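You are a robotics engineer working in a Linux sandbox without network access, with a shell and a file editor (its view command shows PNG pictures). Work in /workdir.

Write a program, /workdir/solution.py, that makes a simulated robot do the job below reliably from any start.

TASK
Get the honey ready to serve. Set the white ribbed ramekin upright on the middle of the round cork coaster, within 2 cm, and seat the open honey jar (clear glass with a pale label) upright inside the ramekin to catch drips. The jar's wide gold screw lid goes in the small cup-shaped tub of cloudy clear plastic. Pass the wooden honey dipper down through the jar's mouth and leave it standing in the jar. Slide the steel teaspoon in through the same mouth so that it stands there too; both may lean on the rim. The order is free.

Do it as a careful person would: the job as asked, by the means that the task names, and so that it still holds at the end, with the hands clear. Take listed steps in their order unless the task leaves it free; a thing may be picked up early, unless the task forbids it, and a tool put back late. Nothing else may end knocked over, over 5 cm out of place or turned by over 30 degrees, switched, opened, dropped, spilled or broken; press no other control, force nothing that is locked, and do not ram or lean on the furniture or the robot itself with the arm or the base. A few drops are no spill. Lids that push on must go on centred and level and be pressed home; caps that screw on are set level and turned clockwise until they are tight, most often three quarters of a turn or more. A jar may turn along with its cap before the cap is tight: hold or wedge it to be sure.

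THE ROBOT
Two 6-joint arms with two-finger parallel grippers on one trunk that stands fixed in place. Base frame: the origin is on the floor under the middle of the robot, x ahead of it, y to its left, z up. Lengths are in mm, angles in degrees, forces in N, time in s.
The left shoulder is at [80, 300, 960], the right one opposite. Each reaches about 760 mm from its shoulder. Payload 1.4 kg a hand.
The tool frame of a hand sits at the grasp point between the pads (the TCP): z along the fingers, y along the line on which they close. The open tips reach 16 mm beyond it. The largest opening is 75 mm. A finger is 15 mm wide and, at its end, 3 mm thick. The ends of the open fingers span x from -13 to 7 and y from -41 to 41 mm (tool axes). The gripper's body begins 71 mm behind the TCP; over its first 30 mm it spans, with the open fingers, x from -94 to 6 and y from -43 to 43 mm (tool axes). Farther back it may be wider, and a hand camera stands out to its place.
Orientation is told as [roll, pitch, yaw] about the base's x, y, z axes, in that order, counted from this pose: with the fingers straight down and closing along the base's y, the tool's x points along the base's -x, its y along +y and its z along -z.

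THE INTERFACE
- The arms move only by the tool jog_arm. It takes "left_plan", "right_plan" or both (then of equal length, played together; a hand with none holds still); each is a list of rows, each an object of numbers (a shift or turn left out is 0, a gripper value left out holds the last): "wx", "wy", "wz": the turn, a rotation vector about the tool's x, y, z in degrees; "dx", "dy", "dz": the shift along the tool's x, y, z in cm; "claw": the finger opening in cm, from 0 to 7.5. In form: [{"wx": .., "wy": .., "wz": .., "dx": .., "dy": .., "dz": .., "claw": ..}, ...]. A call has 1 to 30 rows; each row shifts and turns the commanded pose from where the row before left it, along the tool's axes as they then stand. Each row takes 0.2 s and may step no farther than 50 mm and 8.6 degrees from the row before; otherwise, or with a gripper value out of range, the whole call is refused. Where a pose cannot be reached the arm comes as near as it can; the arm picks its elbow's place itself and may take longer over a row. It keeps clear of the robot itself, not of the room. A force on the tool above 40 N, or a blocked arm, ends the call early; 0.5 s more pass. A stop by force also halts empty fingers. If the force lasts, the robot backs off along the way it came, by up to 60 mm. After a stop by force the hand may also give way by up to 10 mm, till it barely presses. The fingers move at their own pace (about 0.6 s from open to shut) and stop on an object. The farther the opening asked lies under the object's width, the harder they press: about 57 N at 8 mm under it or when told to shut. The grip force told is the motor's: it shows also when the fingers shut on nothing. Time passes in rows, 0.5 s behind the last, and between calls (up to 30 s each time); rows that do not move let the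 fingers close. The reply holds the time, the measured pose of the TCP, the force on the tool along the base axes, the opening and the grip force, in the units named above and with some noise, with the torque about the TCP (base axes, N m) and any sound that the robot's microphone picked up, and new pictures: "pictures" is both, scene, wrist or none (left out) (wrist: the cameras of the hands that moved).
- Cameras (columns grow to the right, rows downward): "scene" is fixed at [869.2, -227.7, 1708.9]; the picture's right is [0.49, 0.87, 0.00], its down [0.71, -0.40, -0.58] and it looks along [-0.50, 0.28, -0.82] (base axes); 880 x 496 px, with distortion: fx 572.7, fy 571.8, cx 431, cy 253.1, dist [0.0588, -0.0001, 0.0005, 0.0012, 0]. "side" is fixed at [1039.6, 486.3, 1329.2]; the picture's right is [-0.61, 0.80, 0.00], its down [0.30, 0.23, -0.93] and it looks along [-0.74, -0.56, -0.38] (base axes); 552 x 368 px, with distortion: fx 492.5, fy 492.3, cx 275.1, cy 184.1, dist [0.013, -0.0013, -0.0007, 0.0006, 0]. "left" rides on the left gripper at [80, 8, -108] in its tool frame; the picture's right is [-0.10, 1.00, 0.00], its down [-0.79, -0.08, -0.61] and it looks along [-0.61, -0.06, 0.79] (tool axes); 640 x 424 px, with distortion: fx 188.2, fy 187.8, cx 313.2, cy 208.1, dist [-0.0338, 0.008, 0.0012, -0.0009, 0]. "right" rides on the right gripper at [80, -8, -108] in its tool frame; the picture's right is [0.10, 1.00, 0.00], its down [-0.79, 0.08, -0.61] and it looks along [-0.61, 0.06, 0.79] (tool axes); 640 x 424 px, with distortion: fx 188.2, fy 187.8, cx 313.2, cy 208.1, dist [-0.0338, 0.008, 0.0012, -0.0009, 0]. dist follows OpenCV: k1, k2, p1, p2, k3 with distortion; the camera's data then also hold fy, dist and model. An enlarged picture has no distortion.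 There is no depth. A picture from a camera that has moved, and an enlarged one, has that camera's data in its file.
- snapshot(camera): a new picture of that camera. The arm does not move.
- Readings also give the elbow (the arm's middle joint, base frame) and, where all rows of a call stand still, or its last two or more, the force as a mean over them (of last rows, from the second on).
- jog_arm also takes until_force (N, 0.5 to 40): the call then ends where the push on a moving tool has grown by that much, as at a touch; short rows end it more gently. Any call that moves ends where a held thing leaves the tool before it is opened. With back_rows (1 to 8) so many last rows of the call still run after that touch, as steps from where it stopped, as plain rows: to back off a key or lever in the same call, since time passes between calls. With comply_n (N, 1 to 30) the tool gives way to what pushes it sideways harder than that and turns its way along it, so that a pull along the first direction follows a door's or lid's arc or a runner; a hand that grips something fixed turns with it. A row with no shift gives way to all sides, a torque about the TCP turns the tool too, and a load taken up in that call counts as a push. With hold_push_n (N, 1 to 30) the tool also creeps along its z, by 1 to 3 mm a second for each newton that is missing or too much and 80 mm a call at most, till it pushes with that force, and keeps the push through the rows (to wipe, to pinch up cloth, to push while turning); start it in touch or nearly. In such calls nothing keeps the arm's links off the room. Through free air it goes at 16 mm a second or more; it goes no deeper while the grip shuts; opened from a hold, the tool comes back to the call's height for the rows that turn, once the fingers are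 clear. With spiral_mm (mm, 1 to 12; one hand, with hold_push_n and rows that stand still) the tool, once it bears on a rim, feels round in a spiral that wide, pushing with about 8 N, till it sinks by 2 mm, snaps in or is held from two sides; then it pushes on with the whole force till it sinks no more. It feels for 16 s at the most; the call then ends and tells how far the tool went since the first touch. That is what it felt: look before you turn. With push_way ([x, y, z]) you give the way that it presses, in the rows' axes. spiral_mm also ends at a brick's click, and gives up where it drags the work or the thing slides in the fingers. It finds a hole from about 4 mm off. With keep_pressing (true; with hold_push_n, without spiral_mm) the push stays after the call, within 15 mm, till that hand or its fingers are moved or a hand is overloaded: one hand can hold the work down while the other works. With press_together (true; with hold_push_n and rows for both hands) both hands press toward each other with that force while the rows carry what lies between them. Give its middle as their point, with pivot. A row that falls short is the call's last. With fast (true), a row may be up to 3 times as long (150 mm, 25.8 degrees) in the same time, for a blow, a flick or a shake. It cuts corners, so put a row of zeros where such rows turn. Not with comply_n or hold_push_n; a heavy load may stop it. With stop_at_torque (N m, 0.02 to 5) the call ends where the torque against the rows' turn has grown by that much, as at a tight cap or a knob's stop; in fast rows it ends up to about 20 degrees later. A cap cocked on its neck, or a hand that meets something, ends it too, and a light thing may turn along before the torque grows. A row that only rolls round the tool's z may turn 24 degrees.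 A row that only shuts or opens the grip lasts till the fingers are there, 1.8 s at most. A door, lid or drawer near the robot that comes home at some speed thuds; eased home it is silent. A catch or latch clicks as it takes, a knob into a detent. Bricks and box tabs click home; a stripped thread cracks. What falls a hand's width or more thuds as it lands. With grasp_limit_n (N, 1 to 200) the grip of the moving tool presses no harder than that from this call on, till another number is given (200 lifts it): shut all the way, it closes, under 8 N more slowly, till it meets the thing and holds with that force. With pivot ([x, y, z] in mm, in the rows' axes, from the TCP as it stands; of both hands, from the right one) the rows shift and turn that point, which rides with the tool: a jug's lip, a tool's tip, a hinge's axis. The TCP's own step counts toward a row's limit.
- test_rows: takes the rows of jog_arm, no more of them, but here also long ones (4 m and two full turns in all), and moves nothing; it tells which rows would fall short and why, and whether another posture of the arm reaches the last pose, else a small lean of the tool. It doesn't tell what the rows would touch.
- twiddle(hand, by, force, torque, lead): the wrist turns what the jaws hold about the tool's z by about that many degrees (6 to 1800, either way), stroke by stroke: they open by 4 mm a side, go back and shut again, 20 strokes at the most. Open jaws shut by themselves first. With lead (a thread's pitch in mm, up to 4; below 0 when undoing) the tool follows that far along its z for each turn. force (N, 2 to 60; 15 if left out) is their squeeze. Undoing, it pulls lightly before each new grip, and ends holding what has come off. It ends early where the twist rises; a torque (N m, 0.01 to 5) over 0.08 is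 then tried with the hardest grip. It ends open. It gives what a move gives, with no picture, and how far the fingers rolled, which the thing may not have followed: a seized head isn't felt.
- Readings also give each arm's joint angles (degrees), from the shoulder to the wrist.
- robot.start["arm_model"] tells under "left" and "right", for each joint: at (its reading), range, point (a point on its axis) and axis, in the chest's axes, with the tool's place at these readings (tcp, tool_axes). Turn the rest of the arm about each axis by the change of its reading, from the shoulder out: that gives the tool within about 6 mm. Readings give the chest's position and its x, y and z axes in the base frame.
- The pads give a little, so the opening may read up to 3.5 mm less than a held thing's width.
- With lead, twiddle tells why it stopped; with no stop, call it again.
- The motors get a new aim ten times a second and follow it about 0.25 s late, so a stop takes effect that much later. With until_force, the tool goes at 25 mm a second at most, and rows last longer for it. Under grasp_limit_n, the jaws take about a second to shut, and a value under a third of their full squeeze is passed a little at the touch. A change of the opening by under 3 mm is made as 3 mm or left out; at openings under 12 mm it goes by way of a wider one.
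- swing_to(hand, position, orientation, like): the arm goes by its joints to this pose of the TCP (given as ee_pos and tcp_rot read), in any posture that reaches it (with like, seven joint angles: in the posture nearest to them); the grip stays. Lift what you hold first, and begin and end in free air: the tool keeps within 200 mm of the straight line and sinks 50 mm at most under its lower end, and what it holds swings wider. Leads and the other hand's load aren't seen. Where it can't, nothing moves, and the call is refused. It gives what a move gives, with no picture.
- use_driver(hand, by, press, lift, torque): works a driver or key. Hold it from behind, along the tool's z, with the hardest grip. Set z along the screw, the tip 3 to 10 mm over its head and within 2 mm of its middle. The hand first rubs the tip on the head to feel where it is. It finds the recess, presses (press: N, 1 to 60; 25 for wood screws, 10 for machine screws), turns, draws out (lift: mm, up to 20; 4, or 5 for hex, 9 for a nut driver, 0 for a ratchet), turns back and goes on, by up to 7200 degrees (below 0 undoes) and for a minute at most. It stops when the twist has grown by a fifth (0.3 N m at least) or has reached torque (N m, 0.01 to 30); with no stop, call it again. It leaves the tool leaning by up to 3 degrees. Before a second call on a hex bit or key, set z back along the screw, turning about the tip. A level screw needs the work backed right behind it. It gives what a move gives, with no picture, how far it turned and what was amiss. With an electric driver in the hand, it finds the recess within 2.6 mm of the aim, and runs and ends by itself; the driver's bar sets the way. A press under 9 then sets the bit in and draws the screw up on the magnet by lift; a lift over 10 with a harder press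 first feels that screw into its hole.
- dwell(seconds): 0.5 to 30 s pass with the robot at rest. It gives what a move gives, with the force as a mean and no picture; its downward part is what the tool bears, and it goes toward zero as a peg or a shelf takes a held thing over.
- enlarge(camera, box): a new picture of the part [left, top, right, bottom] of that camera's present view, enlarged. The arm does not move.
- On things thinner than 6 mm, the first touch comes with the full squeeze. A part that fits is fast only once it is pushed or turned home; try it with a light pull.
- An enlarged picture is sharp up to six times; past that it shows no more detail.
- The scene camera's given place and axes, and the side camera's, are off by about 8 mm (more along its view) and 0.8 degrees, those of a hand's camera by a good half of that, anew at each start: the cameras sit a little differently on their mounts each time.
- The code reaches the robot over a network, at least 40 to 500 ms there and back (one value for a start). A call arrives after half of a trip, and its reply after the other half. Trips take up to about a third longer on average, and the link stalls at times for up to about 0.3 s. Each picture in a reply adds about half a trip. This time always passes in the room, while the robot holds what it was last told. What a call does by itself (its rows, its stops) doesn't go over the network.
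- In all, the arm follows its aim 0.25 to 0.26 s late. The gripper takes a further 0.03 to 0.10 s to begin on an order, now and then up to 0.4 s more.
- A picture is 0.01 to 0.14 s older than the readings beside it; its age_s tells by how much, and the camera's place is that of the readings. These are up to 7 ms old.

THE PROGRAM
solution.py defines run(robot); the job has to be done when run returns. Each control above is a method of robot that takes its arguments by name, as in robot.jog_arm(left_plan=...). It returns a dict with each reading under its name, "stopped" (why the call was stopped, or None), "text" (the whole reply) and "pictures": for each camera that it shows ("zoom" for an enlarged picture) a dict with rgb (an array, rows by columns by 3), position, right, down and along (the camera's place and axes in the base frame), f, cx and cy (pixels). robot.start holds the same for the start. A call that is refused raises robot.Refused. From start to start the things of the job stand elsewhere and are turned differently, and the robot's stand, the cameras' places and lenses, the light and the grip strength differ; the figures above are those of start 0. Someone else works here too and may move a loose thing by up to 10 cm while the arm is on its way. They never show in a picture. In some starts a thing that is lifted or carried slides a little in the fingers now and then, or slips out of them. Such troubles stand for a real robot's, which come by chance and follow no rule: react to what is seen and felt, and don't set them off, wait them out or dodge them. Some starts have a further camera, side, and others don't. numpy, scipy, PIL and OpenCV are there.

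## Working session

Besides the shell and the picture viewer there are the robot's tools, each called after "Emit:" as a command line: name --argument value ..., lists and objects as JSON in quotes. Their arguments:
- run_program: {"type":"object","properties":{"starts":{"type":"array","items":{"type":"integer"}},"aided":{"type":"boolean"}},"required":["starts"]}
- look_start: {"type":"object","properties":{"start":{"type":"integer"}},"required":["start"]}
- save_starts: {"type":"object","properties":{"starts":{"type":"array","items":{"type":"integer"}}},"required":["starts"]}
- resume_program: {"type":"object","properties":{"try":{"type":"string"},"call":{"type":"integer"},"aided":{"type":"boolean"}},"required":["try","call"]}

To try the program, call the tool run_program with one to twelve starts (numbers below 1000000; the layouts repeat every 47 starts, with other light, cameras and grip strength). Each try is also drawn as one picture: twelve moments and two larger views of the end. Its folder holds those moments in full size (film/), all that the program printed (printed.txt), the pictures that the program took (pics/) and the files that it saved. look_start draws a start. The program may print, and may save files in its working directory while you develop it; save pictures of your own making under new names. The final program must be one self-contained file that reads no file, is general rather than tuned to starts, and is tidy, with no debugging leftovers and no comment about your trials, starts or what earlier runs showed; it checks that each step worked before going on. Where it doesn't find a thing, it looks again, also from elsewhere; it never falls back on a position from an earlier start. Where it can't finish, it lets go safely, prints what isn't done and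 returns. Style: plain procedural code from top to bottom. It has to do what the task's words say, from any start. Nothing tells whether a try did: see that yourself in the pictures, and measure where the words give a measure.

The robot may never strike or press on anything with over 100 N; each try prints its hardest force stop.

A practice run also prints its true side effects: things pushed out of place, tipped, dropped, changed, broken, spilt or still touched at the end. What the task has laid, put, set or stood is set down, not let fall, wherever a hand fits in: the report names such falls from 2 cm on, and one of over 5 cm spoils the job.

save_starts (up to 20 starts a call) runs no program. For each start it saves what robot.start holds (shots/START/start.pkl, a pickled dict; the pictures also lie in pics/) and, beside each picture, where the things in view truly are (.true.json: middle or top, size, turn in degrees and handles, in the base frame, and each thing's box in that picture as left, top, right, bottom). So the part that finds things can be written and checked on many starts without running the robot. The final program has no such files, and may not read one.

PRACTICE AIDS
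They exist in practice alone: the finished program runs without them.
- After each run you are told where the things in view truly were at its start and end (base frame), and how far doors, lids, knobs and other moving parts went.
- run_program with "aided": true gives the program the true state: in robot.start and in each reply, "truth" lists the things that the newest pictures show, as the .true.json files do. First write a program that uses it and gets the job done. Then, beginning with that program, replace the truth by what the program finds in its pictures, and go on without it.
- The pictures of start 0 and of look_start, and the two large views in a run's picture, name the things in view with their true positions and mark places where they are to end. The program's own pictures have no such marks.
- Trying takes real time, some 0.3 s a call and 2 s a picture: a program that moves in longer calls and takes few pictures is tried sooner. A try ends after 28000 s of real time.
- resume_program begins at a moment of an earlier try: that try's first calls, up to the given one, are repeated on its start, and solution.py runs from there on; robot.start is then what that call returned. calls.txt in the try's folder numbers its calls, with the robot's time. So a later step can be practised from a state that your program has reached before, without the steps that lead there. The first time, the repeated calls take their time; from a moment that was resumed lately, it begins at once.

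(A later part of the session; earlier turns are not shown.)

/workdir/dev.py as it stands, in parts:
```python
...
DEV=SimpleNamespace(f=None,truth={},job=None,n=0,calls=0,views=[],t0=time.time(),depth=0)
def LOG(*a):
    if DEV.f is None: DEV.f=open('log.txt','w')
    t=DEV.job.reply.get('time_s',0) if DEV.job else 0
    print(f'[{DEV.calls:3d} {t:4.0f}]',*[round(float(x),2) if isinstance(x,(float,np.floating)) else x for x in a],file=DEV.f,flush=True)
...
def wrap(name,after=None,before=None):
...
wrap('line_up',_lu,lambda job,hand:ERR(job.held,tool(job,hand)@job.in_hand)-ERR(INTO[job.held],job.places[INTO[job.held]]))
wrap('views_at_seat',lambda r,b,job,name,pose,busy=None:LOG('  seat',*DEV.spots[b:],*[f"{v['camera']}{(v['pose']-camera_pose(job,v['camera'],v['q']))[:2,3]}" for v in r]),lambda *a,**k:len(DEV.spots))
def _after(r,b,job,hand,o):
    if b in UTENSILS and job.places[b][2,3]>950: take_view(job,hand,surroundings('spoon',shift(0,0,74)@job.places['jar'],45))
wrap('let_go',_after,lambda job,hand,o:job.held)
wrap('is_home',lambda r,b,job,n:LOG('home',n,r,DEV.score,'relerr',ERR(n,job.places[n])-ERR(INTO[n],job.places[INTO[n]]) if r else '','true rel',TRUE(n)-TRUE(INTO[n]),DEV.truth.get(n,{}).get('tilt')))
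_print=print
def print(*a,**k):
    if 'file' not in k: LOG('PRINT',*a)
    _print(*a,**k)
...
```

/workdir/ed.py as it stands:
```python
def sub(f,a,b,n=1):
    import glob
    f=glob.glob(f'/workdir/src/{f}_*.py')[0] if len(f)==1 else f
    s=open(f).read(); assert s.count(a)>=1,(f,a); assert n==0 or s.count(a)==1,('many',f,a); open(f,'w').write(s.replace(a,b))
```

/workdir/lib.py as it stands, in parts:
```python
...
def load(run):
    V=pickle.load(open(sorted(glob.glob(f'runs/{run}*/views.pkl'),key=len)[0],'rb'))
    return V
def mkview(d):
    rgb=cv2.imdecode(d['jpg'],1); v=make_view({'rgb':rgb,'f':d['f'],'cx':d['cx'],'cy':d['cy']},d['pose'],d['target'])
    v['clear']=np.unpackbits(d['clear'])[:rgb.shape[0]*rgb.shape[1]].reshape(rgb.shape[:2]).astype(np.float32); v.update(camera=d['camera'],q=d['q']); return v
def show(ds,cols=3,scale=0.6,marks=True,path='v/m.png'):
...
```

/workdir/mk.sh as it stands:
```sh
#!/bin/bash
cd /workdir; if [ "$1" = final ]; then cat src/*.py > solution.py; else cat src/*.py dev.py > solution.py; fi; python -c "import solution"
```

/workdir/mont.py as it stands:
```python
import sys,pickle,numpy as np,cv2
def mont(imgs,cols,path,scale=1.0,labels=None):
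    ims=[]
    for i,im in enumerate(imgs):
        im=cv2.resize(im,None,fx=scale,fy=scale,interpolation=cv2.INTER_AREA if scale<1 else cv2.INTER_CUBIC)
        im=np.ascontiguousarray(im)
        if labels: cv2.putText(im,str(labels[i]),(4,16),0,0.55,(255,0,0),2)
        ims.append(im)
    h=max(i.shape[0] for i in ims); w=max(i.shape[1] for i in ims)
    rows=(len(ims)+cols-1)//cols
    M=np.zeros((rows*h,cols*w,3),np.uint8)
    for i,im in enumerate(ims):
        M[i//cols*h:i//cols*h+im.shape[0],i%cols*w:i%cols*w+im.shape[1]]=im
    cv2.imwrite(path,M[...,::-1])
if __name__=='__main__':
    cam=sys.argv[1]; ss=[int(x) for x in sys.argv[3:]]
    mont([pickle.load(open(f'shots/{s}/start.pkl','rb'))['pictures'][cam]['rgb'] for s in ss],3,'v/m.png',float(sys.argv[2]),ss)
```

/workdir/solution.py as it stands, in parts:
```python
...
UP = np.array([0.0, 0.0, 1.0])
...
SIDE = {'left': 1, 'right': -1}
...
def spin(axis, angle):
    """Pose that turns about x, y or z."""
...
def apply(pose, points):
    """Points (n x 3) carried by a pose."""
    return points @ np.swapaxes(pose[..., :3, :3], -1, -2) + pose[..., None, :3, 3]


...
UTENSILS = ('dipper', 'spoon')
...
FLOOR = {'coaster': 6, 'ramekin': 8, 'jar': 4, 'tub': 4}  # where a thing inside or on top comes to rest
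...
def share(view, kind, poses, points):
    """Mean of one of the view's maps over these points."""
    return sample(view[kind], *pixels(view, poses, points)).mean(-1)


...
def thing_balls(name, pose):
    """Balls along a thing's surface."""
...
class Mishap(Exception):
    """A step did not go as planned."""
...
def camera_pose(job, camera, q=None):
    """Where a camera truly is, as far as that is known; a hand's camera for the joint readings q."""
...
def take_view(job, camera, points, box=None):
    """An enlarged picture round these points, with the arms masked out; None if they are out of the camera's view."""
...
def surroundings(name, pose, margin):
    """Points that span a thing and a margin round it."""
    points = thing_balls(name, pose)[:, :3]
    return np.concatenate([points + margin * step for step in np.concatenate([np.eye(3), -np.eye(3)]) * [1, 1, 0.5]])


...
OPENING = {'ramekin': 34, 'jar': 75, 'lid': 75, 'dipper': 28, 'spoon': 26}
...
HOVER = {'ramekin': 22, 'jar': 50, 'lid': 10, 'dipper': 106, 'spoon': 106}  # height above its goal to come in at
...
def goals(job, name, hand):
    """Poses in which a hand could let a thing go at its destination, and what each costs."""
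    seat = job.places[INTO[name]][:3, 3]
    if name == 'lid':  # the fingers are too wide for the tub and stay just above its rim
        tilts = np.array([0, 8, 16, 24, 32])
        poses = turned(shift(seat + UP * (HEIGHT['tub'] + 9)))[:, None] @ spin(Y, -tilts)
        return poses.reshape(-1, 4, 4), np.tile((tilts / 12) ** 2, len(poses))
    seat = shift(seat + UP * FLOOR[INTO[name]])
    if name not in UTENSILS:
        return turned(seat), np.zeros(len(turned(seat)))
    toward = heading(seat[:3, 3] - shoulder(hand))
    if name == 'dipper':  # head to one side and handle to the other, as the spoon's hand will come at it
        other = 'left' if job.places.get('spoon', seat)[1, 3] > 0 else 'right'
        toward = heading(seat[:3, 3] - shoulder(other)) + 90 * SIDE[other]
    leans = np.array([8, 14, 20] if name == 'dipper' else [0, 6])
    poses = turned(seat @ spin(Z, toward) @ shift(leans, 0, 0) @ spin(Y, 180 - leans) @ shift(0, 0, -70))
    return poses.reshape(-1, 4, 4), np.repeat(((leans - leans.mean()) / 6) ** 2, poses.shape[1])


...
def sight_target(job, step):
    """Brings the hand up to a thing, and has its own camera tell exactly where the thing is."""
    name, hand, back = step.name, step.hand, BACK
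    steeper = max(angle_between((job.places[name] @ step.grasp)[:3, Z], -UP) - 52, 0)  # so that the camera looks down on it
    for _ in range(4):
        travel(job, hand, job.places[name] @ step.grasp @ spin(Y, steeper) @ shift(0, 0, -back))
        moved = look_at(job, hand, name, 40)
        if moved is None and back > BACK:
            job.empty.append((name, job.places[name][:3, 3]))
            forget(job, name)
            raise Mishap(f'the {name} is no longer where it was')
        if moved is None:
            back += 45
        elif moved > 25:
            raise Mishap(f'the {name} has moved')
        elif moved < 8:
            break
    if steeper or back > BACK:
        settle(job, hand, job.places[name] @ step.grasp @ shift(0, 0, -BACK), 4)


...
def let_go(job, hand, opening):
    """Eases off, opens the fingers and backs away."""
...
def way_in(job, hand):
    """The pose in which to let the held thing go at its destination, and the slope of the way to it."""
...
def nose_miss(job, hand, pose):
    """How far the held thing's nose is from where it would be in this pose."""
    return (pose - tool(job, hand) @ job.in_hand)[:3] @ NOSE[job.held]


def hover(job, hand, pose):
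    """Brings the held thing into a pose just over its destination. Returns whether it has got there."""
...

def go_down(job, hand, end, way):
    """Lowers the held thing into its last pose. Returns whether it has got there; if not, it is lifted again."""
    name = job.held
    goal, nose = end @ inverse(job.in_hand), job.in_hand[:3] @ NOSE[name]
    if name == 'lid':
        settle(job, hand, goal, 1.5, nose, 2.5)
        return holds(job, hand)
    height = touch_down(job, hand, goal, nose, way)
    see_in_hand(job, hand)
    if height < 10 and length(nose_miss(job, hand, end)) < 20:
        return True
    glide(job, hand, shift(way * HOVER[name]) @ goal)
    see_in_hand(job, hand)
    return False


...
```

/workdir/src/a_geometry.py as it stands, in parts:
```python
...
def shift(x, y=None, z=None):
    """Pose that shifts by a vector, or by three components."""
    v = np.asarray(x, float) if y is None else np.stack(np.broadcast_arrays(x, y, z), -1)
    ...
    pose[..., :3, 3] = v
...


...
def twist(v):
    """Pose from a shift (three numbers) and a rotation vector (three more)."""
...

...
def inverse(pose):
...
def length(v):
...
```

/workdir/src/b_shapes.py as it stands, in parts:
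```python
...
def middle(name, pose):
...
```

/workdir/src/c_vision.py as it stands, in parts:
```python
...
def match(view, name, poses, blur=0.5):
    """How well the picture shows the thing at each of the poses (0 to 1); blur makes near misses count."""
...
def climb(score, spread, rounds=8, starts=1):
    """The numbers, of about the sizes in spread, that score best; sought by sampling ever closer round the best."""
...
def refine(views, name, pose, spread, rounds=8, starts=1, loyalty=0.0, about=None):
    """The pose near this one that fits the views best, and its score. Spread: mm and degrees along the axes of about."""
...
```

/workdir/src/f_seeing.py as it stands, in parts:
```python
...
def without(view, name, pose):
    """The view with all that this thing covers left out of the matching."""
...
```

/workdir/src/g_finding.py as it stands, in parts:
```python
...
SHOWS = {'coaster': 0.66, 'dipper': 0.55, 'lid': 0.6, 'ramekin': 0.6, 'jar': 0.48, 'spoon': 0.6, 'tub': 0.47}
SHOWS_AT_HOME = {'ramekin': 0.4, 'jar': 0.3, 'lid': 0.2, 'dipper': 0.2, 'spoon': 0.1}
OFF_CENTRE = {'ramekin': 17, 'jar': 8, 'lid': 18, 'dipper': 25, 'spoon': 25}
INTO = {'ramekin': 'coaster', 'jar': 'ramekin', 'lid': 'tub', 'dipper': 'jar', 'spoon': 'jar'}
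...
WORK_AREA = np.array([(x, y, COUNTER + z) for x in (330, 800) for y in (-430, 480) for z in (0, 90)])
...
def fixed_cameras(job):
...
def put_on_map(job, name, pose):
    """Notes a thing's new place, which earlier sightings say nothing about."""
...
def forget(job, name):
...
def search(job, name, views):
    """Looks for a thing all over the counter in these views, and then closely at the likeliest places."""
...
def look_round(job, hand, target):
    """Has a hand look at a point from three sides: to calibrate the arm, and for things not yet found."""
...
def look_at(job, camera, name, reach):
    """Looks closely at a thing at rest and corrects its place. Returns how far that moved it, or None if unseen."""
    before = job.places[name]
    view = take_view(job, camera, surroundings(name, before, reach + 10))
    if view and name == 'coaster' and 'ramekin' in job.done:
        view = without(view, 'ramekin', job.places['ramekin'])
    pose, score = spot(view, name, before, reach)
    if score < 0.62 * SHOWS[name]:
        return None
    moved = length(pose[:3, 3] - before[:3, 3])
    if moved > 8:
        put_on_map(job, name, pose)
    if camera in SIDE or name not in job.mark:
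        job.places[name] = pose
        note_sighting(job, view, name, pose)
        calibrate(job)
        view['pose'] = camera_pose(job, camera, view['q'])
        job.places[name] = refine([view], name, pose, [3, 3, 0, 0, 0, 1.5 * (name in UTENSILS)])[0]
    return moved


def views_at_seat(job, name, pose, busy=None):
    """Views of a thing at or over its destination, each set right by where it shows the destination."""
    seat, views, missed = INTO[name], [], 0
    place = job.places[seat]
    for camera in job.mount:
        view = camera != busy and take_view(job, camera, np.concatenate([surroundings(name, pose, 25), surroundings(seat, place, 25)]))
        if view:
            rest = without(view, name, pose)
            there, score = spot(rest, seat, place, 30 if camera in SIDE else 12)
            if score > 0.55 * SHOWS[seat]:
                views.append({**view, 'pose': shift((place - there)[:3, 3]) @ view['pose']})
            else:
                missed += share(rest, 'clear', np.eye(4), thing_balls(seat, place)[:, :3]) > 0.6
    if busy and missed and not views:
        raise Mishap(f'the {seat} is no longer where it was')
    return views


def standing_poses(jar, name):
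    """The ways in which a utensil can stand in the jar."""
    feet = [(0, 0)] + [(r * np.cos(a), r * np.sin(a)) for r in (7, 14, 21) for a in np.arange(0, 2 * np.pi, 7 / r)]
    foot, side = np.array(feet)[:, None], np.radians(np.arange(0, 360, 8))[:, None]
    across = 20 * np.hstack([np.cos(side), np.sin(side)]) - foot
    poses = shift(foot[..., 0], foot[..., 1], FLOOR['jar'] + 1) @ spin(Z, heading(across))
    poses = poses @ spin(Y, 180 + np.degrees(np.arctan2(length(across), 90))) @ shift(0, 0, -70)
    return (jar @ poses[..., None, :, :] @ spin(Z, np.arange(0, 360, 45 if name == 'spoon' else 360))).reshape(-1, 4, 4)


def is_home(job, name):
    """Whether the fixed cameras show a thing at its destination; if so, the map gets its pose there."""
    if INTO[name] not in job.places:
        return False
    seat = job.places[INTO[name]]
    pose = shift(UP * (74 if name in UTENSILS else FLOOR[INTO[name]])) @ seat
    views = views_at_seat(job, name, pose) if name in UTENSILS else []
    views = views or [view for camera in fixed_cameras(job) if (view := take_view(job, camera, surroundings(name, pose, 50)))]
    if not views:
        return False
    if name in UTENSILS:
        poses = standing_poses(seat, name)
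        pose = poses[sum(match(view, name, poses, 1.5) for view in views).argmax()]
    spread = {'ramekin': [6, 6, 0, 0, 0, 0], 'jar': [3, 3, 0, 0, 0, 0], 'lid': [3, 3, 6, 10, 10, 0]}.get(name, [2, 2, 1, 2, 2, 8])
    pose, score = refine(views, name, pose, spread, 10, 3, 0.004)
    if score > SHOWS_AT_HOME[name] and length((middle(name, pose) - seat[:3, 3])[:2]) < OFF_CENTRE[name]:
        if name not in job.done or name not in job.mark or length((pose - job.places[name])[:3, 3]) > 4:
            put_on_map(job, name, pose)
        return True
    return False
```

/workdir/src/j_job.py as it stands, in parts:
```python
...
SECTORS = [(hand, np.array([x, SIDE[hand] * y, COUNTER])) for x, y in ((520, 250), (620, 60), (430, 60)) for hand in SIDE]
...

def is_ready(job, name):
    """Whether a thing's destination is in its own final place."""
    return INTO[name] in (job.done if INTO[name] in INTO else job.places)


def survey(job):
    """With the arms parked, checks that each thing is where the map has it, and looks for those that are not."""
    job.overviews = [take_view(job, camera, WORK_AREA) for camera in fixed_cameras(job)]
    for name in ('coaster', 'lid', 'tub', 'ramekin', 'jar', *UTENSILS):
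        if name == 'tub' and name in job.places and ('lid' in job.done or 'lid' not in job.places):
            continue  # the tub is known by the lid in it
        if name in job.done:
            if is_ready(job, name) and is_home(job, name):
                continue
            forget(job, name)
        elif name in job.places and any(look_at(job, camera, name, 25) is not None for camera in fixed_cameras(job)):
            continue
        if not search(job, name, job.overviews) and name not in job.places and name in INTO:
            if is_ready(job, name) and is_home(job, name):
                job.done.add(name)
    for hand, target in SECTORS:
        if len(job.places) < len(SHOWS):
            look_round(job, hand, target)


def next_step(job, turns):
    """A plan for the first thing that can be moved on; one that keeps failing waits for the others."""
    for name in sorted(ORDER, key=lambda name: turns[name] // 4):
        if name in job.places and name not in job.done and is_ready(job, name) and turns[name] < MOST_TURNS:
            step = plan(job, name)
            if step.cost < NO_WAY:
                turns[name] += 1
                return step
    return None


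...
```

```bash
cd /workdir; cat > t17.py <<'E'
from lib import *
def anchor(view,stack,reach):
    about=shift(middle(*stack[0]))@ (view['pose']*[1,1,1,0]+np.diag([0,0,0,1]))
    def moved(v): return about@twist(v)@inverse(about)
    def score(v,blur): return np.mean([match(view,n,moved(v)@p,blur) for n,p in stack],axis=0)
    v=climb(score,np.array([reach,reach,0,0,0,1.0])+1e-6,10,2)
    return {**view,'pose':inverse(moved(v))@view['pose']},score(v,0.5),v[[0,1,5]]
if __name__=='__main__':
  for run in sys.argv[1:]:
    V=load(run); groups=[]
    for d in V:
        if d['who'] in('views_at_seat','is_home') and d['held'] is None and 'jar' in d['done'] and 'ramekin' in d['places'] and 'jar' in d['places']:
            if d['camera']=='scene': groups.append([])
            if groups: groups[-1].append(d)
    last=None
    for g in groups:
        d=g[0]
        if length(d['target']-d['places']['jar'][:3,3]-[0,0,60])>25 or d['target'][2]<965: continue
        key=(tuple(d['truth']['spoon']['centre']) if 'spoon' in d['truth'] else 0,'dipper' in d['done'],len(g))
        if key==last: continue
        last=key
        views=[];txt=[]
        for d in g:
            v,s,x=anchor(mkview(d),[(n,d['places'][n]) for n in ('jar','ramekin','coaster')],6); views.append(v); txt.append(f"{d['camera'][:2]} {s:.2f}{x.round(0)}")
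        jar=d['places']['jar']; poses=standing_poses(jar,'dipper'); dp=poses[sum(match(v,'dipper',poses,1.5) for v in views).argmax()]
        dp,ds=refine(views,'dipper',dp,[2,2,1,2,2,0],10,3,0.004)
        each=[match(v,'dipper',dp).round(2) for v in views]
        tr=lambda n: np.array(d['truth'][n]['centre'])-d['truth']['jar']['centre']
        print(run,d['call'],*txt); print('   dipper',np.array(each),'err',(dp[:3,3]-middle('jar',jar)-tr('dipper')).round(1))
        for mode in ('dip','dip+jar'):
            vs=[without(v,'dipper',dp) if ds>0.3 else v for v in views]
            if mode=='dip+jar': vs=[without(v,'jar',jar) for v in vs]
            t=time.time(); poses=standing_poses(jar,'spoon'); sp=poses[sum(match(v,'spoon',poses,1.5) for v in vs).argmax()]
            sp,ss=refine(vs,'spoon',sp,[2,2,1,2,2,8],10,3,0.004); each=np.array([match(v,'spoon',sp) for v in vs])
            print('   spoon',mode,each.round(2),each.mean().round(2),'TRUE' if length(tr('spoon')[:2])<40 else 'false','err',(sp[:3,3]-middle('jar',jar)-tr('spoon')).round(0),round(time.time()-t,1))
E
python3 t17.py 025_start0 023_start43 023_start7 023_start5 022_start9
```

```text
025_start0 181 sc 0.48[-0. -0. -1.] si 0.44[0. 2. 0.]
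   dipper [ 0.14 -0.03] err [149.8  67.1  71. ]
   spoon dip [ 0.53 -0.12] 0.2 false err [  57. -285.   80.] 0.2
   spoon dip+jar [0. 0.] 0.0 false err [  47. -312.   76.] 0.2
025_start0 187 sc 0.48[-0. -0. -0.] ri 0.33[ 3. -3.  1.] le 0.33[-3. -5. -0.] si 0.43[-0.  1.  0.]
   dipper [ 0.07  0.04 -0.01 -0.05] err [135.6  52.2  75.9]
   spoon dip [ 0.44  0.06  0.06 -0.14] 0.11 false err [  33. -325.   82.] 0.4
   spoon dip+jar [ 0.    0.29 -0.   -0.  ] 0.07 false err [  67. -302.   82.] 0.4
025_start0 230 sc 0.49[-1. -0. -0.] si 0.46[-1.  1. -1.]
   dipper [ 0.13 -0.03] err [161.6 -77.6  72. ]
   spoon dip [ 0.53 -0.15] 0.19 false err [  51. -310.   78.] 0.2
   spoon dip+jar [ 0.05 -0.  ] 0.03 false err [  56. -289.   77.] 0.2
025_start0 299 sc 0.45[-1. -0. -1.] si 0.42[-1.  1. -0.]
   dipper [0.58 0.34] err [ 2.2 -2.9  2.5]
   spoon dip [0.51 0.04] 0.27 false err [  54. -283.   80.] 0.2
   spoon dip+jar [0.05 0.25] 0.15 false err [  32. -304.   77.] 0.2
025_start0 303 sc 0.44[-0. -0.  0.] ri 0.28[ 4. -4.  1.] le 0.28[-2. -5. -0.] si 0.38[-0.  1.  0.]
   dipper [0.54 0.52 0.32 0.34] err [ 2.2 -2.7  2.4]
   spoon dip [0.46 0.04 0.12 0.17] 0.2 false err [  23. -314.   79.] 0.4
   spoon dip+jar [0.08 0.14 0.06 0.29] 0.14 false err [  37. -317.   82.] 0.4
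025_start0 348 sc 0.44[-0. -1.  0.] si 0.40[1. 1. 1.]
   dipper [0.59 0.34] err [ 2.4 -2.3  2.5]
   spoon dip [0.43 0.09] 0.26 false err [160. -13.  81.] 0.2
   spoon dip+jar [0.23 0.11] 0.17 false err [142. -33.  77.] 0.2
025_start0 352 sc 0.44[-0. -0.  0.] ri 0.28[ 4. -4.  1.] le 0.28[-3. -6.  0.] si 0.38[-0.  1. -0.]
   dipper [0.55 0.54 0.33 0.35] err [ 2.3 -2.7  2.4]
   spoon dip [0.48 0.06 0.07 0.16] 0.19 false err [132. -45.  81.] 0.4
   spoon dip+jar [0.07 0.15 0.07 0.29] 0.15 false err [142. -48.  81.] 0.4
025_start0 523 sc 0.45[-1. -1. -1.] si 0.40[0. 1. 0.]
   dipper [0.3  0.43] err [ 1.  -3.5  0.7]
   spoon dip [0.45 0.23] 0.34 false err [162. -39.  78.] 0.2
   spoon dip+jar [0.   0.35] 0.17 false err [161. -46.  77.] 0.2
025_start0 527 sc 0.45[-0. -0.  0.] ri 0.28[ 3. -3.  0.] le 0.28[-4. -5. -1.] si 0.38[-0.  1. -0.]
   dipper [0.27 0.34 0.35 0.41] err [ 2.6 -2.7  1.1]
   spoon dip [0.45 0.05 0.11 0.21] 0.2 false err [159. -58.  80.] 0.4
   spoon dip+jar [0.   0.   0.11 0.32] 0.11 false err [161. -45.  79.] 0.4
025_start0 593 sc 0.45[-1. -0.  1.] si 0.42[-0.  1. -0.]
   dipper [0.38 0.2 ] err [ 1.3 -0.4  1.3]
   spoon dip [0.41 0.15] 0.28 TRUE err [-25. -28.  -3.] 0.2
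   spoon dip+jar [0.   0.38] 0.19 TRUE err [ -5. -25.   0.] 0.2
025_start0 597 sc 0.43[-0. -0.  0.] ri 0.30[ 3. -3.  0.] le 0.29[-4. -4. -1.] si 0.38[-0.  1. -1.]
   dipper [0.34 0.34 0.25 0.32] err [ 1.6 -2.8 -0.4]
   spoon dip [0.35 0.23 0.13 0.2 ] 0.23 TRUE err [-3. -1. -1.] 0.4
   spoon dip+jar [0.08 0.34 0.36 0.11] 0.22 TRUE err [-1.  1. -0.] 0.4
023_start43 285 sc 0.40[ 2. -2.  3.] si 0.36[0. 1. 0.]
   dipper [-0.    0.02] err [197.7 229.   78.4]
   spoon dip [0.28 0.23] 0.26 false err [ 196. -331.   81.] 0.2
   spoon dip+jar [0. 0.] 0.0 false err [ 180. -343.   80.] 0.2
023_start43 402 sc 0.41[-0. -1.  0.] si 0.38[-0.  1. -0.]
   dipper [0.45 0.34] err [ 1.1 -0.6  5.3]
   spoon dip [0.51 0.14] 0.33 false err [ 176. -322.   75.] 0.2
   spoon dip+jar [0.25 0.05] 0.15 false err [ 161. -335.   79.] 0.2
023_start43 585 sc 0.36[ 1. -0.  1.] si 0.30[1. 1. 1.]
   dipper [0.34 0.39] err [-0.9 -1.3  3.6]
   spoon dip [0.29 0.21] 0.25 false err [ 154. -342.   81.] 0.2
   spoon dip+jar [0.28 0.05] 0.16 false err [ 158. -332.   79.] 0.2
023_start43 656 sc 0.41[ 1. -1.  2.] si 0.37[0. 1. 0.]
   dipper [0.23 0.43] err [ -1.  -11.3   6.1]
   spoon dip [0.38 0.15] 0.27 TRUE err [-15. -21.  10.] 0.2
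   spoon dip+jar [0.05 0.31] 0.18 TRUE err [ -7. -24.   9.] 0.2
023_start7 180 sc 0.37[-1.  2. -1.] si 0.32[-1.  3. -1.]
   dipper [ 0.07 -0.01] err [166.3  89.   77.9]
   spoon dip [ 0.48 -0.03] 0.22 false err [ 171. -330.   82.] 0.2
   spoon dip+jar [ 0.26 -0.01] 0.12 false err [ 171. -335.   82.] 0.2
023_start7 343 sc 0.39[ 1. -0.  2.] si 0.32[-0.  2. -0.]
   dipper [0.41 0.53] err [ 3.2 -1.1  0.9]
   spoon dip [0.32 0.18] 0.25 false err [ 145. -364.   77.] 0.2
   spoon dip+jar [0.23 0.05] 0.14 false err [ 148. -356.   76.] 0.2
023_start7 389 sc 0.37[-1. -1. -1.] si 0.27[1. 2. 1.]
   dipper [0.39 0.46] err [ 0.6 -2.2  5.2]
   spoon dip [0.3  0.22] 0.26 false err [ 162. -231.   76.] 0.2
   spoon dip+jar [0.12 0.17] 0.14 false err [ 189. -205.   83.] 0.2
023_start7 423 sc 0.39[-1. -1. -1.] si 0.30[0. 2. 1.]
   dipper [0.39 0.46] err [ 1.4 -2.3  5.3]
   spoon dip [0.29 0.23] 0.26 false err [ -22. -267.  977.] 0.2
   spoon dip+jar [0.14 0.18] 0.16 false err [   4. -241.  984.] 0.2
023_start5 189 sc 0.40[-0. -0. -1.] si 0.32[ 0.  0. -1.]
   dipper [0.15 0.01] err [165.2 222.5  74.4]
   spoon dip [0.43 0.26] 0.34 false err [  78. -381.   80.] 0.2
   spoon dip+jar [-0.  0.] 0.0 false err [ 100. -409.   79.] 0.2
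023_start5 297 sc 0.36[ 0. -0.  3.] si 0.31[ 0.  0. -0.]
   dipper [0.28 0.16] err [ -7.5 -10.5   7.1]
   spoon dip [0.51 0.24] 0.37 false err [  78. -386.   82.] 0.2
   spoon dip+jar [0.32 0.  ] 0.16 false err [ 102. -414.   82.] 0.2
023_start5 333 sc 0.37[ 1. -0.  4.] si 0.31[1. 0. 0.]
   dipper [0.06 0.4 ] err [-7.5 -9.6  7.4]
   spoon dip [0.51 0.22] 0.37 false err [ 155. -381.   83.] 0.2
   spoon dip+jar [0.   0.29] 0.14 false err [ 181. -404.   80.] 0.2
023_start5 379 sc 0.36[ 1. -0.  4.] si 0.31[0. 0. 0.]
   dipper [0.02 0.52] err [-8.1 -9.8  7.5]
   spoon dip [0.53 0.21] 0.37 false err [140. 100.  82.] 0.2
   spoon dip+jar [0.   0.29] 0.14 false err [166.  76.  80.] 0.2
023_start5 411 sc 0.37[-0. -1.  1.] si 0.31[0. 0. 0.]
   dipper [0.52 0.46] err [ -9.6 -14.1   5.6]
   spoon dip [0.23 0.26] 0.24 false err [168.  75.  81.] 0.2
   spoon dip+jar [0.21 0.27] 0.24 false err [169.  79.  79.] 0.2
023_start5 481 sc 0.36[-1. -0.  0.] si 0.29[ 0.  0. -0.]
   dipper [0.51 0.45] err [-1.4 -4.3  3. ]
   spoon dip [0.24 0.13] 0.18 false err [72. -9. 78.] 0.2
   spoon dip+jar [0.16 0.32] 0.24 false err [83. -3. 81.] 0.2
022_start9 196 sc 0.43[-1.  1. -1.] si 0.40[-1.  1. -1.]
   dipper [0.03 0.01] err [166.4 230.2  77.1]
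   spoon dip [0.27 0.12] 0.19 false err [ 126. -320.   81.] 0.2
   spoon dip+jar [0.  0.1] 0.05 false err [ 156. -317.   76.] 0.2
022_start9 272 sc 0.43[ 0. -0.  1.] si 0.40[0. 0. 0.]
   dipper [0.53 0.36] err [ 1.3 -0.6  4.3]
   spoon dip [0.35 0.07] 0.21 false err [ 152. -343.   81.] 0.2
   spoon dip+jar [0.15 0.27] 0.21 false err [ 142. -332.   79.] 0.2
022_start9 323 sc 0.44[ 1. -1.  1.] si 0.39[1. 0. 0.]
   dipper [0.54 0.36] err [ 1.1 -1.5  3.3]
   spoon dip [0.17 0.23] 0.2 false err [ 170. -199.   81.] 0.2
   spoon dip+jar [0.16 0.26] 0.21 false err [ 164. -187.   79.] 0.2
022_start9 427 sc 0.40[ 1. -1.  2.] si 0.35[1. 1. 1.]
   dipper [0.46 0.42] err [2.3 1.  2.5]
   spoon dip [0.13 0.34] 0.23 false err [ 162. -179.   76.] 0.2
   spoon dip+jar [0.11 0.23] 0.17 false err [ 172. -180.   76.] 0.2
022_start9 558 sc 0.38[-0. -1. -0.] si 0.33[1. 0. 1.]
   dipper [0.43 0.4 ] err [-0.6  1.8  3.1]
   spoon dip [0.3  0.23] 0.26 false err [ 174. -189.   80.] 0.2
   spoon dip+jar [0.23 0.29] 0.26 false err [ 179. -182.   82.] 0.2
022_start9 637 sc 0.37[-2. -0. -2.] si 0.33[-1.  0. -2.]
   dipper [0.4  0.33] err [-2.9  1.2 -0.8]
   spoon dip [0.32 0.35] 0.34 TRUE err [1. 1. 1.] 0.2
   spoon dip+jar [0.27 0.25] 0.26 TRUE err [ 5. -4. -1.] 0.2
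```

```bash
cd /workdir; cat > t18.py <<'E'
from t17 import *
for run in sys.argv[1:]:
    V=load(run); groups=[]
    for d in V:
        if d['who'] in('views_at_seat','is_home') and d['held'] is None and 'jar' in d['done'] and 'ramekin' in d['places'] and 'jar' in d['places']:
            if d['camera']=='scene': groups.append([])
            if groups: groups[-1].append(d)
    last=None; first=None; N=max(map(len,groups))
    for g in groups:
        d=g[0]
        if length(d['target']-d['places']['jar'][:3,3]-[0,0,60])>25 or d['target'][2]<965 or len(g)<N: continue
        key=(tuple(d['truth']['spoon']['centre']) if 'spoon' in d['truth'] else 0,'dipper' in d['done'],len(g))
        if key==last: continue
        last=key
        views=[anchor(mkview(d),[(n,d['places'][n]) for n in ('jar','ramekin','coaster')],6)[0] for d in g]
        jar=d['places']['jar']; poses=standing_poses(jar,'dipper'); dp=poses[sum(match(v,'dipper',poses,1.5) for v in views).argmax()]
        dp,ds=refine(views,'dipper',dp,[2,2,1,2,2,0],10,3,0.004)
        tr=lambda n: np.array(d['truth'][n]['centre'])-d['truth']['jar']['centre']
        if first is None: first=views,jar; continue
        back=first[1]@inverse(jar)
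        for mode in (0,1):
          vs=[without(v,'dipper',dp) if ds>0.3 else v for v in views]; old=[without(v,'dipper',back@dp) if ds>0.3 else v for v in first[0]]
          if mode:
            for v in vs+old: v['steel']=np.maximum(v['steel'],0.7)
          def each(P,blur): return np.array([match(v,'spoon',P,blur)-np.maximum(match(o,'spoon',back@P,blur),0) for v,o in zip(vs,old)])
          t=time.time(); poses=standing_poses(jar,'spoon'); sp=poses[each(poses,1.0).sum(0).argmax()]
          x=climb(lambda v,b:each(sp@twist(v),min(b,1.0)).sum(0),np.array([2,2,1,2,2,8.]),10,3); sp=sp@twist(x); e=each(sp,0.5)
          print(run,d['call'],mode,e.round(2),e.mean().round(2),'TRUE' if length(tr('spoon')[:2])<40 else 'false',(sp[:3,3]-middle('jar',jar)-tr('spoon')).round(0) if length(tr('spoon')[:2])<40 else '')
E
python3 t18.py 025_start0 023_start43 023_start7 022_start9
```

```text
025_start0 300 0 [0.19 0.11 0.17 0.16] 0.16 false 
025_start0 300 1 [0.29 0.37 0.26 0.2 ] 0.28 false 
025_start0 349 0 [0.24 0.07 0.2  0.15] 0.17 false 
025_start0 349 1 [0.26 0.37 0.23 0.23] 0.28 false 
025_start0 524 0 [0.31 0.04 0.1  0.15] 0.15 false 
025_start0 524 1 [0.39 0.13 0.35 0.32] 0.3 false 
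025_start0 594 0 [0.19 0.4  0.42 0.19] 0.3 TRUE [ 0.  0. -1.]
025_start0 594 1 [0.4  0.2  0.35 0.31] 0.32 TRUE [ -8. -28.   1.]
023_start43 401 0 [0.23 0.22] 0.23 false 
023_start43 401 1 [0.44 0.3 ] 0.37 false 
023_start43 584 0 [0.27 0.22] 0.25 false 
023_start43 584 1 [0.31 0.38] 0.35 false 
023_start43 655 0 [0.37 0.1 ] 0.23 TRUE [-15. -13.  11.]
023_start43 655 1 [0.31 0.32] 0.31 TRUE [-10. -25.   9.]
023_start7 342 0 [0.2  0.17] 0.19 false 
023_start7 342 1 [0.35 0.44] 0.39 false 
023_start7 388 0 [0.24 0.3 ] 0.27 false 
023_start7 388 1 [0.36 0.44] 0.4 false 
023_start7 422 0 [0.27 0.26] 0.26 false 
023_start7 422 1 [0.37 0.44] 0.4 false 
022_start9 271 0 [0.39 0.08] 0.24 false 
022_start9 271 1 [0.34 0.28] 0.31 false 
022_start9 322 0 [0.16 0.23] 0.2 false 
022_start9 322 1 [0.36 0.3 ] 0.33 false 
022_start9 426 0 [0.13 0.33] 0.23 false 
022_start9 426 1 [0.23 0.4 ] 0.32 false 
022_start9 557 0 [0.3  0.22] 0.26 false 
022_start9 557 1 [0.42 0.32] 0.37 false 
022_start9 636 0 [0.32 0.35] 0.34 TRUE [1. 1. 2.]
022_start9 636 1 [0.22 0.46] 0.34 TRUE [  4. -14.  -0.]
```

```bash
cd /workdir; python3 - <<'E'
from lib import *
ds=[]
for run in ('025_start0','023_start43','023_start7','023_start5'):
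    V=load(run); ds+=[d for d in V if d['who']=='_after']
print(len(ds)); show(ds,3,0.7,False)
E
```

```text
2
```

View /workdir/v/m.png

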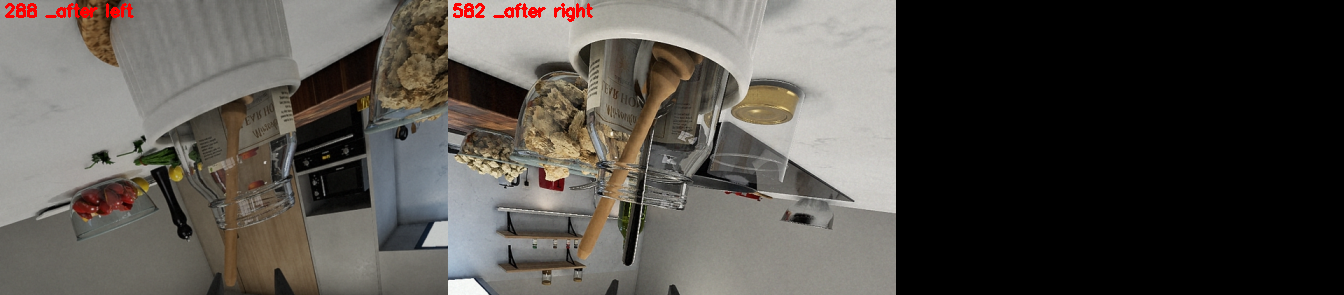

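```bash
cd /workdir; python3 - <<'E'
from ed import sub
s=open('src/g_finding.py').read()
a=s.index('def views_at_seat'); b=s.index('def standing_poses')
s=s[:a]+'''def beneath(name):
    """The things that bear a thing at its destination."""
    return [INTO[name], *beneath(INTO[name])] if name in INTO else []


def set_right(job, view, names):
    """The camera pose from which these things would be where the view shows them, and how well they show (about 1)."""
    about = shift(middle(names[0], job.places[names[0]]) - view['pose'][:3, 3]) @ view['pose']

    def score(v, blur):
        moved = about @ twist(v) @ inverse(about)
        return np.mean([match(view, name, moved @ job.places[name], blur) / SHOWS[name] for name in names], axis=0)

    reach = 8 if view['camera'] in SIDE else 4
    best = climb(score, np.array([reach, reach, 0, 0, 0, 0.7]) + 1e-6, 10, 2)
    return about @ inverse(about @ twist(best)) @ view['pose'], score(best, 0.5)


def views_at_seat(job, name, pose, busy=None):
    """Views of a thing at or over its destination, each set right by where it shows the destination."""
    seat, views, missed = INTO[name], [], 0
    place = job.places[seat]
    for camera in job.mount:
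        view = camera != busy and take_view(job, camera, np.concatenate([surroundings(name, pose, 25), surroundings(seat, place, 40)]))
        if view:
            rest = without(view, name, pose) if busy else view
            eye, score = set_right(job, rest, beneath(name))
            if score > 0.4:
                views.append({**view, 'pose': eye})
            else:
                missed += share(rest, 'clear', np.eye(4), thing_balls(seat, place)[:, :3]) > 0.6
    if busy and missed and not views:
        raise Mishap(f'the {seat} is no longer where it was')
    return views


'''+s[b:]
a=s.index('def is_home')
s=s[:a]+'''def see_standing(job, name, busy=None):
    """The pose of a utensil in the jar, and its score over all cameras."""
    jar = job.places['jar']
    views = views_at_seat(job, name, shift(UP * 74) @ jar @ spin(Y, 180), busy)
    if not views:
        return jar, 0.0
    if name == 'spoon':  # steel cannot be told from glass, so only what stands out of the jar counts
        for other in job.done & {'jar', 'dipper'}:
            views = [without(view, other, job.places[other]) for view in views]
    poses = standing_poses(jar, name)
    pose = poses[sum(match(view, name, poses, 1.5) for view in views).argmax()]
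    pose = refine(views, name, pose, [2, 2, 1, 2, 2, 8], 10, 3, 0.004)[0]
    return pose, np.mean([match(view, name, pose) for view in views])


def see_seated(job, name):
    """The pose of a round thing at its destination, and its score."""
    pose = shift(UP * FLOOR[INTO[name]]) @ job.places[INTO[name]]
    views = [view for camera in fixed_cameras(job) if (view := take_view(job, camera, surroundings(name, pose, 50)))]
    spread = {'ramekin': [6, 6, 0, 0, 0, 0], 'jar': [3, 3, 0, 0, 0, 0], 'lid': [3, 3, 6, 10, 10, 0]}[name]
    return refine(views, name, pose, spread, 10, 3, 0.004) if views else (pose, 0.0)


def is_ready(job, name):
    """Whether a thing's destination is in its own final place."""
    return name in INTO and INTO[name] in (job.done if INTO[name] in INTO else job.places)


def is_home(job, name, busy=None):
    """Whether the cameras show a thing at its destination; if so, the map gets its pose there."""
    if not is_ready(job, name):
        return False
    pose, score = see_standing(job, name, busy) if name in UTENSILS else see_seated(job, name)
    if score < SHOWS_AT_HOME[name] or length((middle(name, pose) - job.places[INTO[name]][:3, 3])[:2]) > OFF_CENTRE[name]:
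        return False
    put_on_map(job, name, pose)
    return True
'''
open('src/g_finding.py','w').write(s)
sub('g',"{'ramekin': 0.4, 'jar': 0.3, 'lid': 0.2, 'dipper': 0.2, 'spoon': 0.1}","{'ramekin': 0.35, 'jar': 0.4, 'lid': 0.3, 'dipper': 0.17, 'spoon': 0.15}")
sub('g',"'dipper': 25, 'spoon': 25}","'dipper': 28, 'spoon': 28}")
sub('g','''    if view and name == 'coaster' and 'ramekin' in job.done:
        view = without(view, 'ramekin', job.places['ramekin'])
''','')
s=open('src/j_job.py').read()
a=s.index('def is_ready'); b=s.index('def next_step')
s=s[:a]+'''def survey(job):
    """With the arms parked, checks that each thing is where the map has it, and looks for those that are not."""
    job.overviews = [take_view(job, camera, WORK_AREA) for camera in fixed_cameras(job)]
    for name in (*UTENSILS, 'jar', 'ramekin', 'coaster', 'lid', 'tub'):
        if any(name in beneath(other) for other in job.done):
            continue  # it is known by what it bears
        if name in job.done:
            if is_home(job, name):
                continue
            forget(job, name)
        elif name in job.places and any(look_at(job, camera, name, 25) is not None for camera in fixed_cameras(job)):
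            continue
        if not search(job, name, job.overviews) and name not in job.places and is_home(job, name):
            job.done.add(name)
    for hand, target in SECTORS:
        if len(job.places) < len(SHOWS):
            look_round(job, hand, target)


'''+s[b:]
open('src/j_job.py','w').write(s)
sub('h',"+ 90 * SIDE[other]","- 90 * SIDE[other]")
sub('i','''def go_down(job, hand, end, way):
    """Lowers the held thing into its last pose. Returns whether it has got there; if not, it is lifted again."""''','''def go_down(job, hand, end, way, leeway):
    """Lowers the held thing into its last pose. Returns whether it has got that near; if not, it is lifted again."""''')
sub('i',"if height < 10 and length(nose_miss(job, hand, end)) < 20:","if height < leeway and length(nose_miss(job, hand, end)) < leeway + 10:")
sub('i','''    for _ in range(4):
        end, way = way_in(job, hand)
        if hover(job, hand, shift(way * HOVER[name]) @ end) and go_down(job, hand, end, way):
            let_go(job, hand, OPENING[name])
            job.done.add(name)
            return
''','''    for leeway in (16, 19, 25, 35) if name in UTENSILS else (10, 10, 10, 10):
        end, way = way_in(job, hand)
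        if hover(job, hand, shift(way * HOVER[name]) @ end) and go_down(job, hand, end, way, leeway):
            let_go(job, hand, OPENING[name])
            job.done.add(name)
            return
        for other in job.done.intersection(UTENSILS):  # it may have been pushed aside
            is_home(job, other, hand)
''')
s=open('dev.py').read()
s=s.replace("""wrap('views_at_seat',lambda r,b,job,name,pose,busy=None:LOG('  seat',*DEV.spots[b:],*[f"{v['camera']}{(v['pose']-camera_pose(job,v['camera'],v['q']))[:2,3]}" for v in r]),lambda *a,**k:len(DEV.spots))""",
"""DEV.seat=[]
wrap('set_right',lambda r,b,job,v,names:DEV.seat.append(f"{v['camera'][:2]} {r[1]:.2f}{(apply(inverse(v['pose']),job.places[names[0]][None,:3,3])-apply(inverse(r[0]),job.places[names[0]][None,:3,3]))[0,:2].round()}"))
wrap('views_at_seat',lambda r,b,job,name,pose,busy=None:LOG('  seat',*DEV.seat),lambda *a,**k:DEV.seat.clear())
wrap('see_standing',_sc); wrap('see_seated',_sc)""")
s=s.replace("lambda r,b,job,n:LOG('home'","lambda r,b,job,n,busy=None:LOG('home'")
s=s.replace("""def _after(r,b,job,hand,o):
    if b in UTENSILS and job.places[b][2,3]>950: take_view(job,hand,surroundings('spoon',shift(0,0,74)@job.places['jar'],45))
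wrap('let_go',_after,lambda job,hand,o:job.held)
""","")
open('dev.py','w').write(s)
E
./mk.sh; python3 -m pyflakes solution.py 2>/dev/null | head; python3 -c "import solution"
```

```text
(no output)
```

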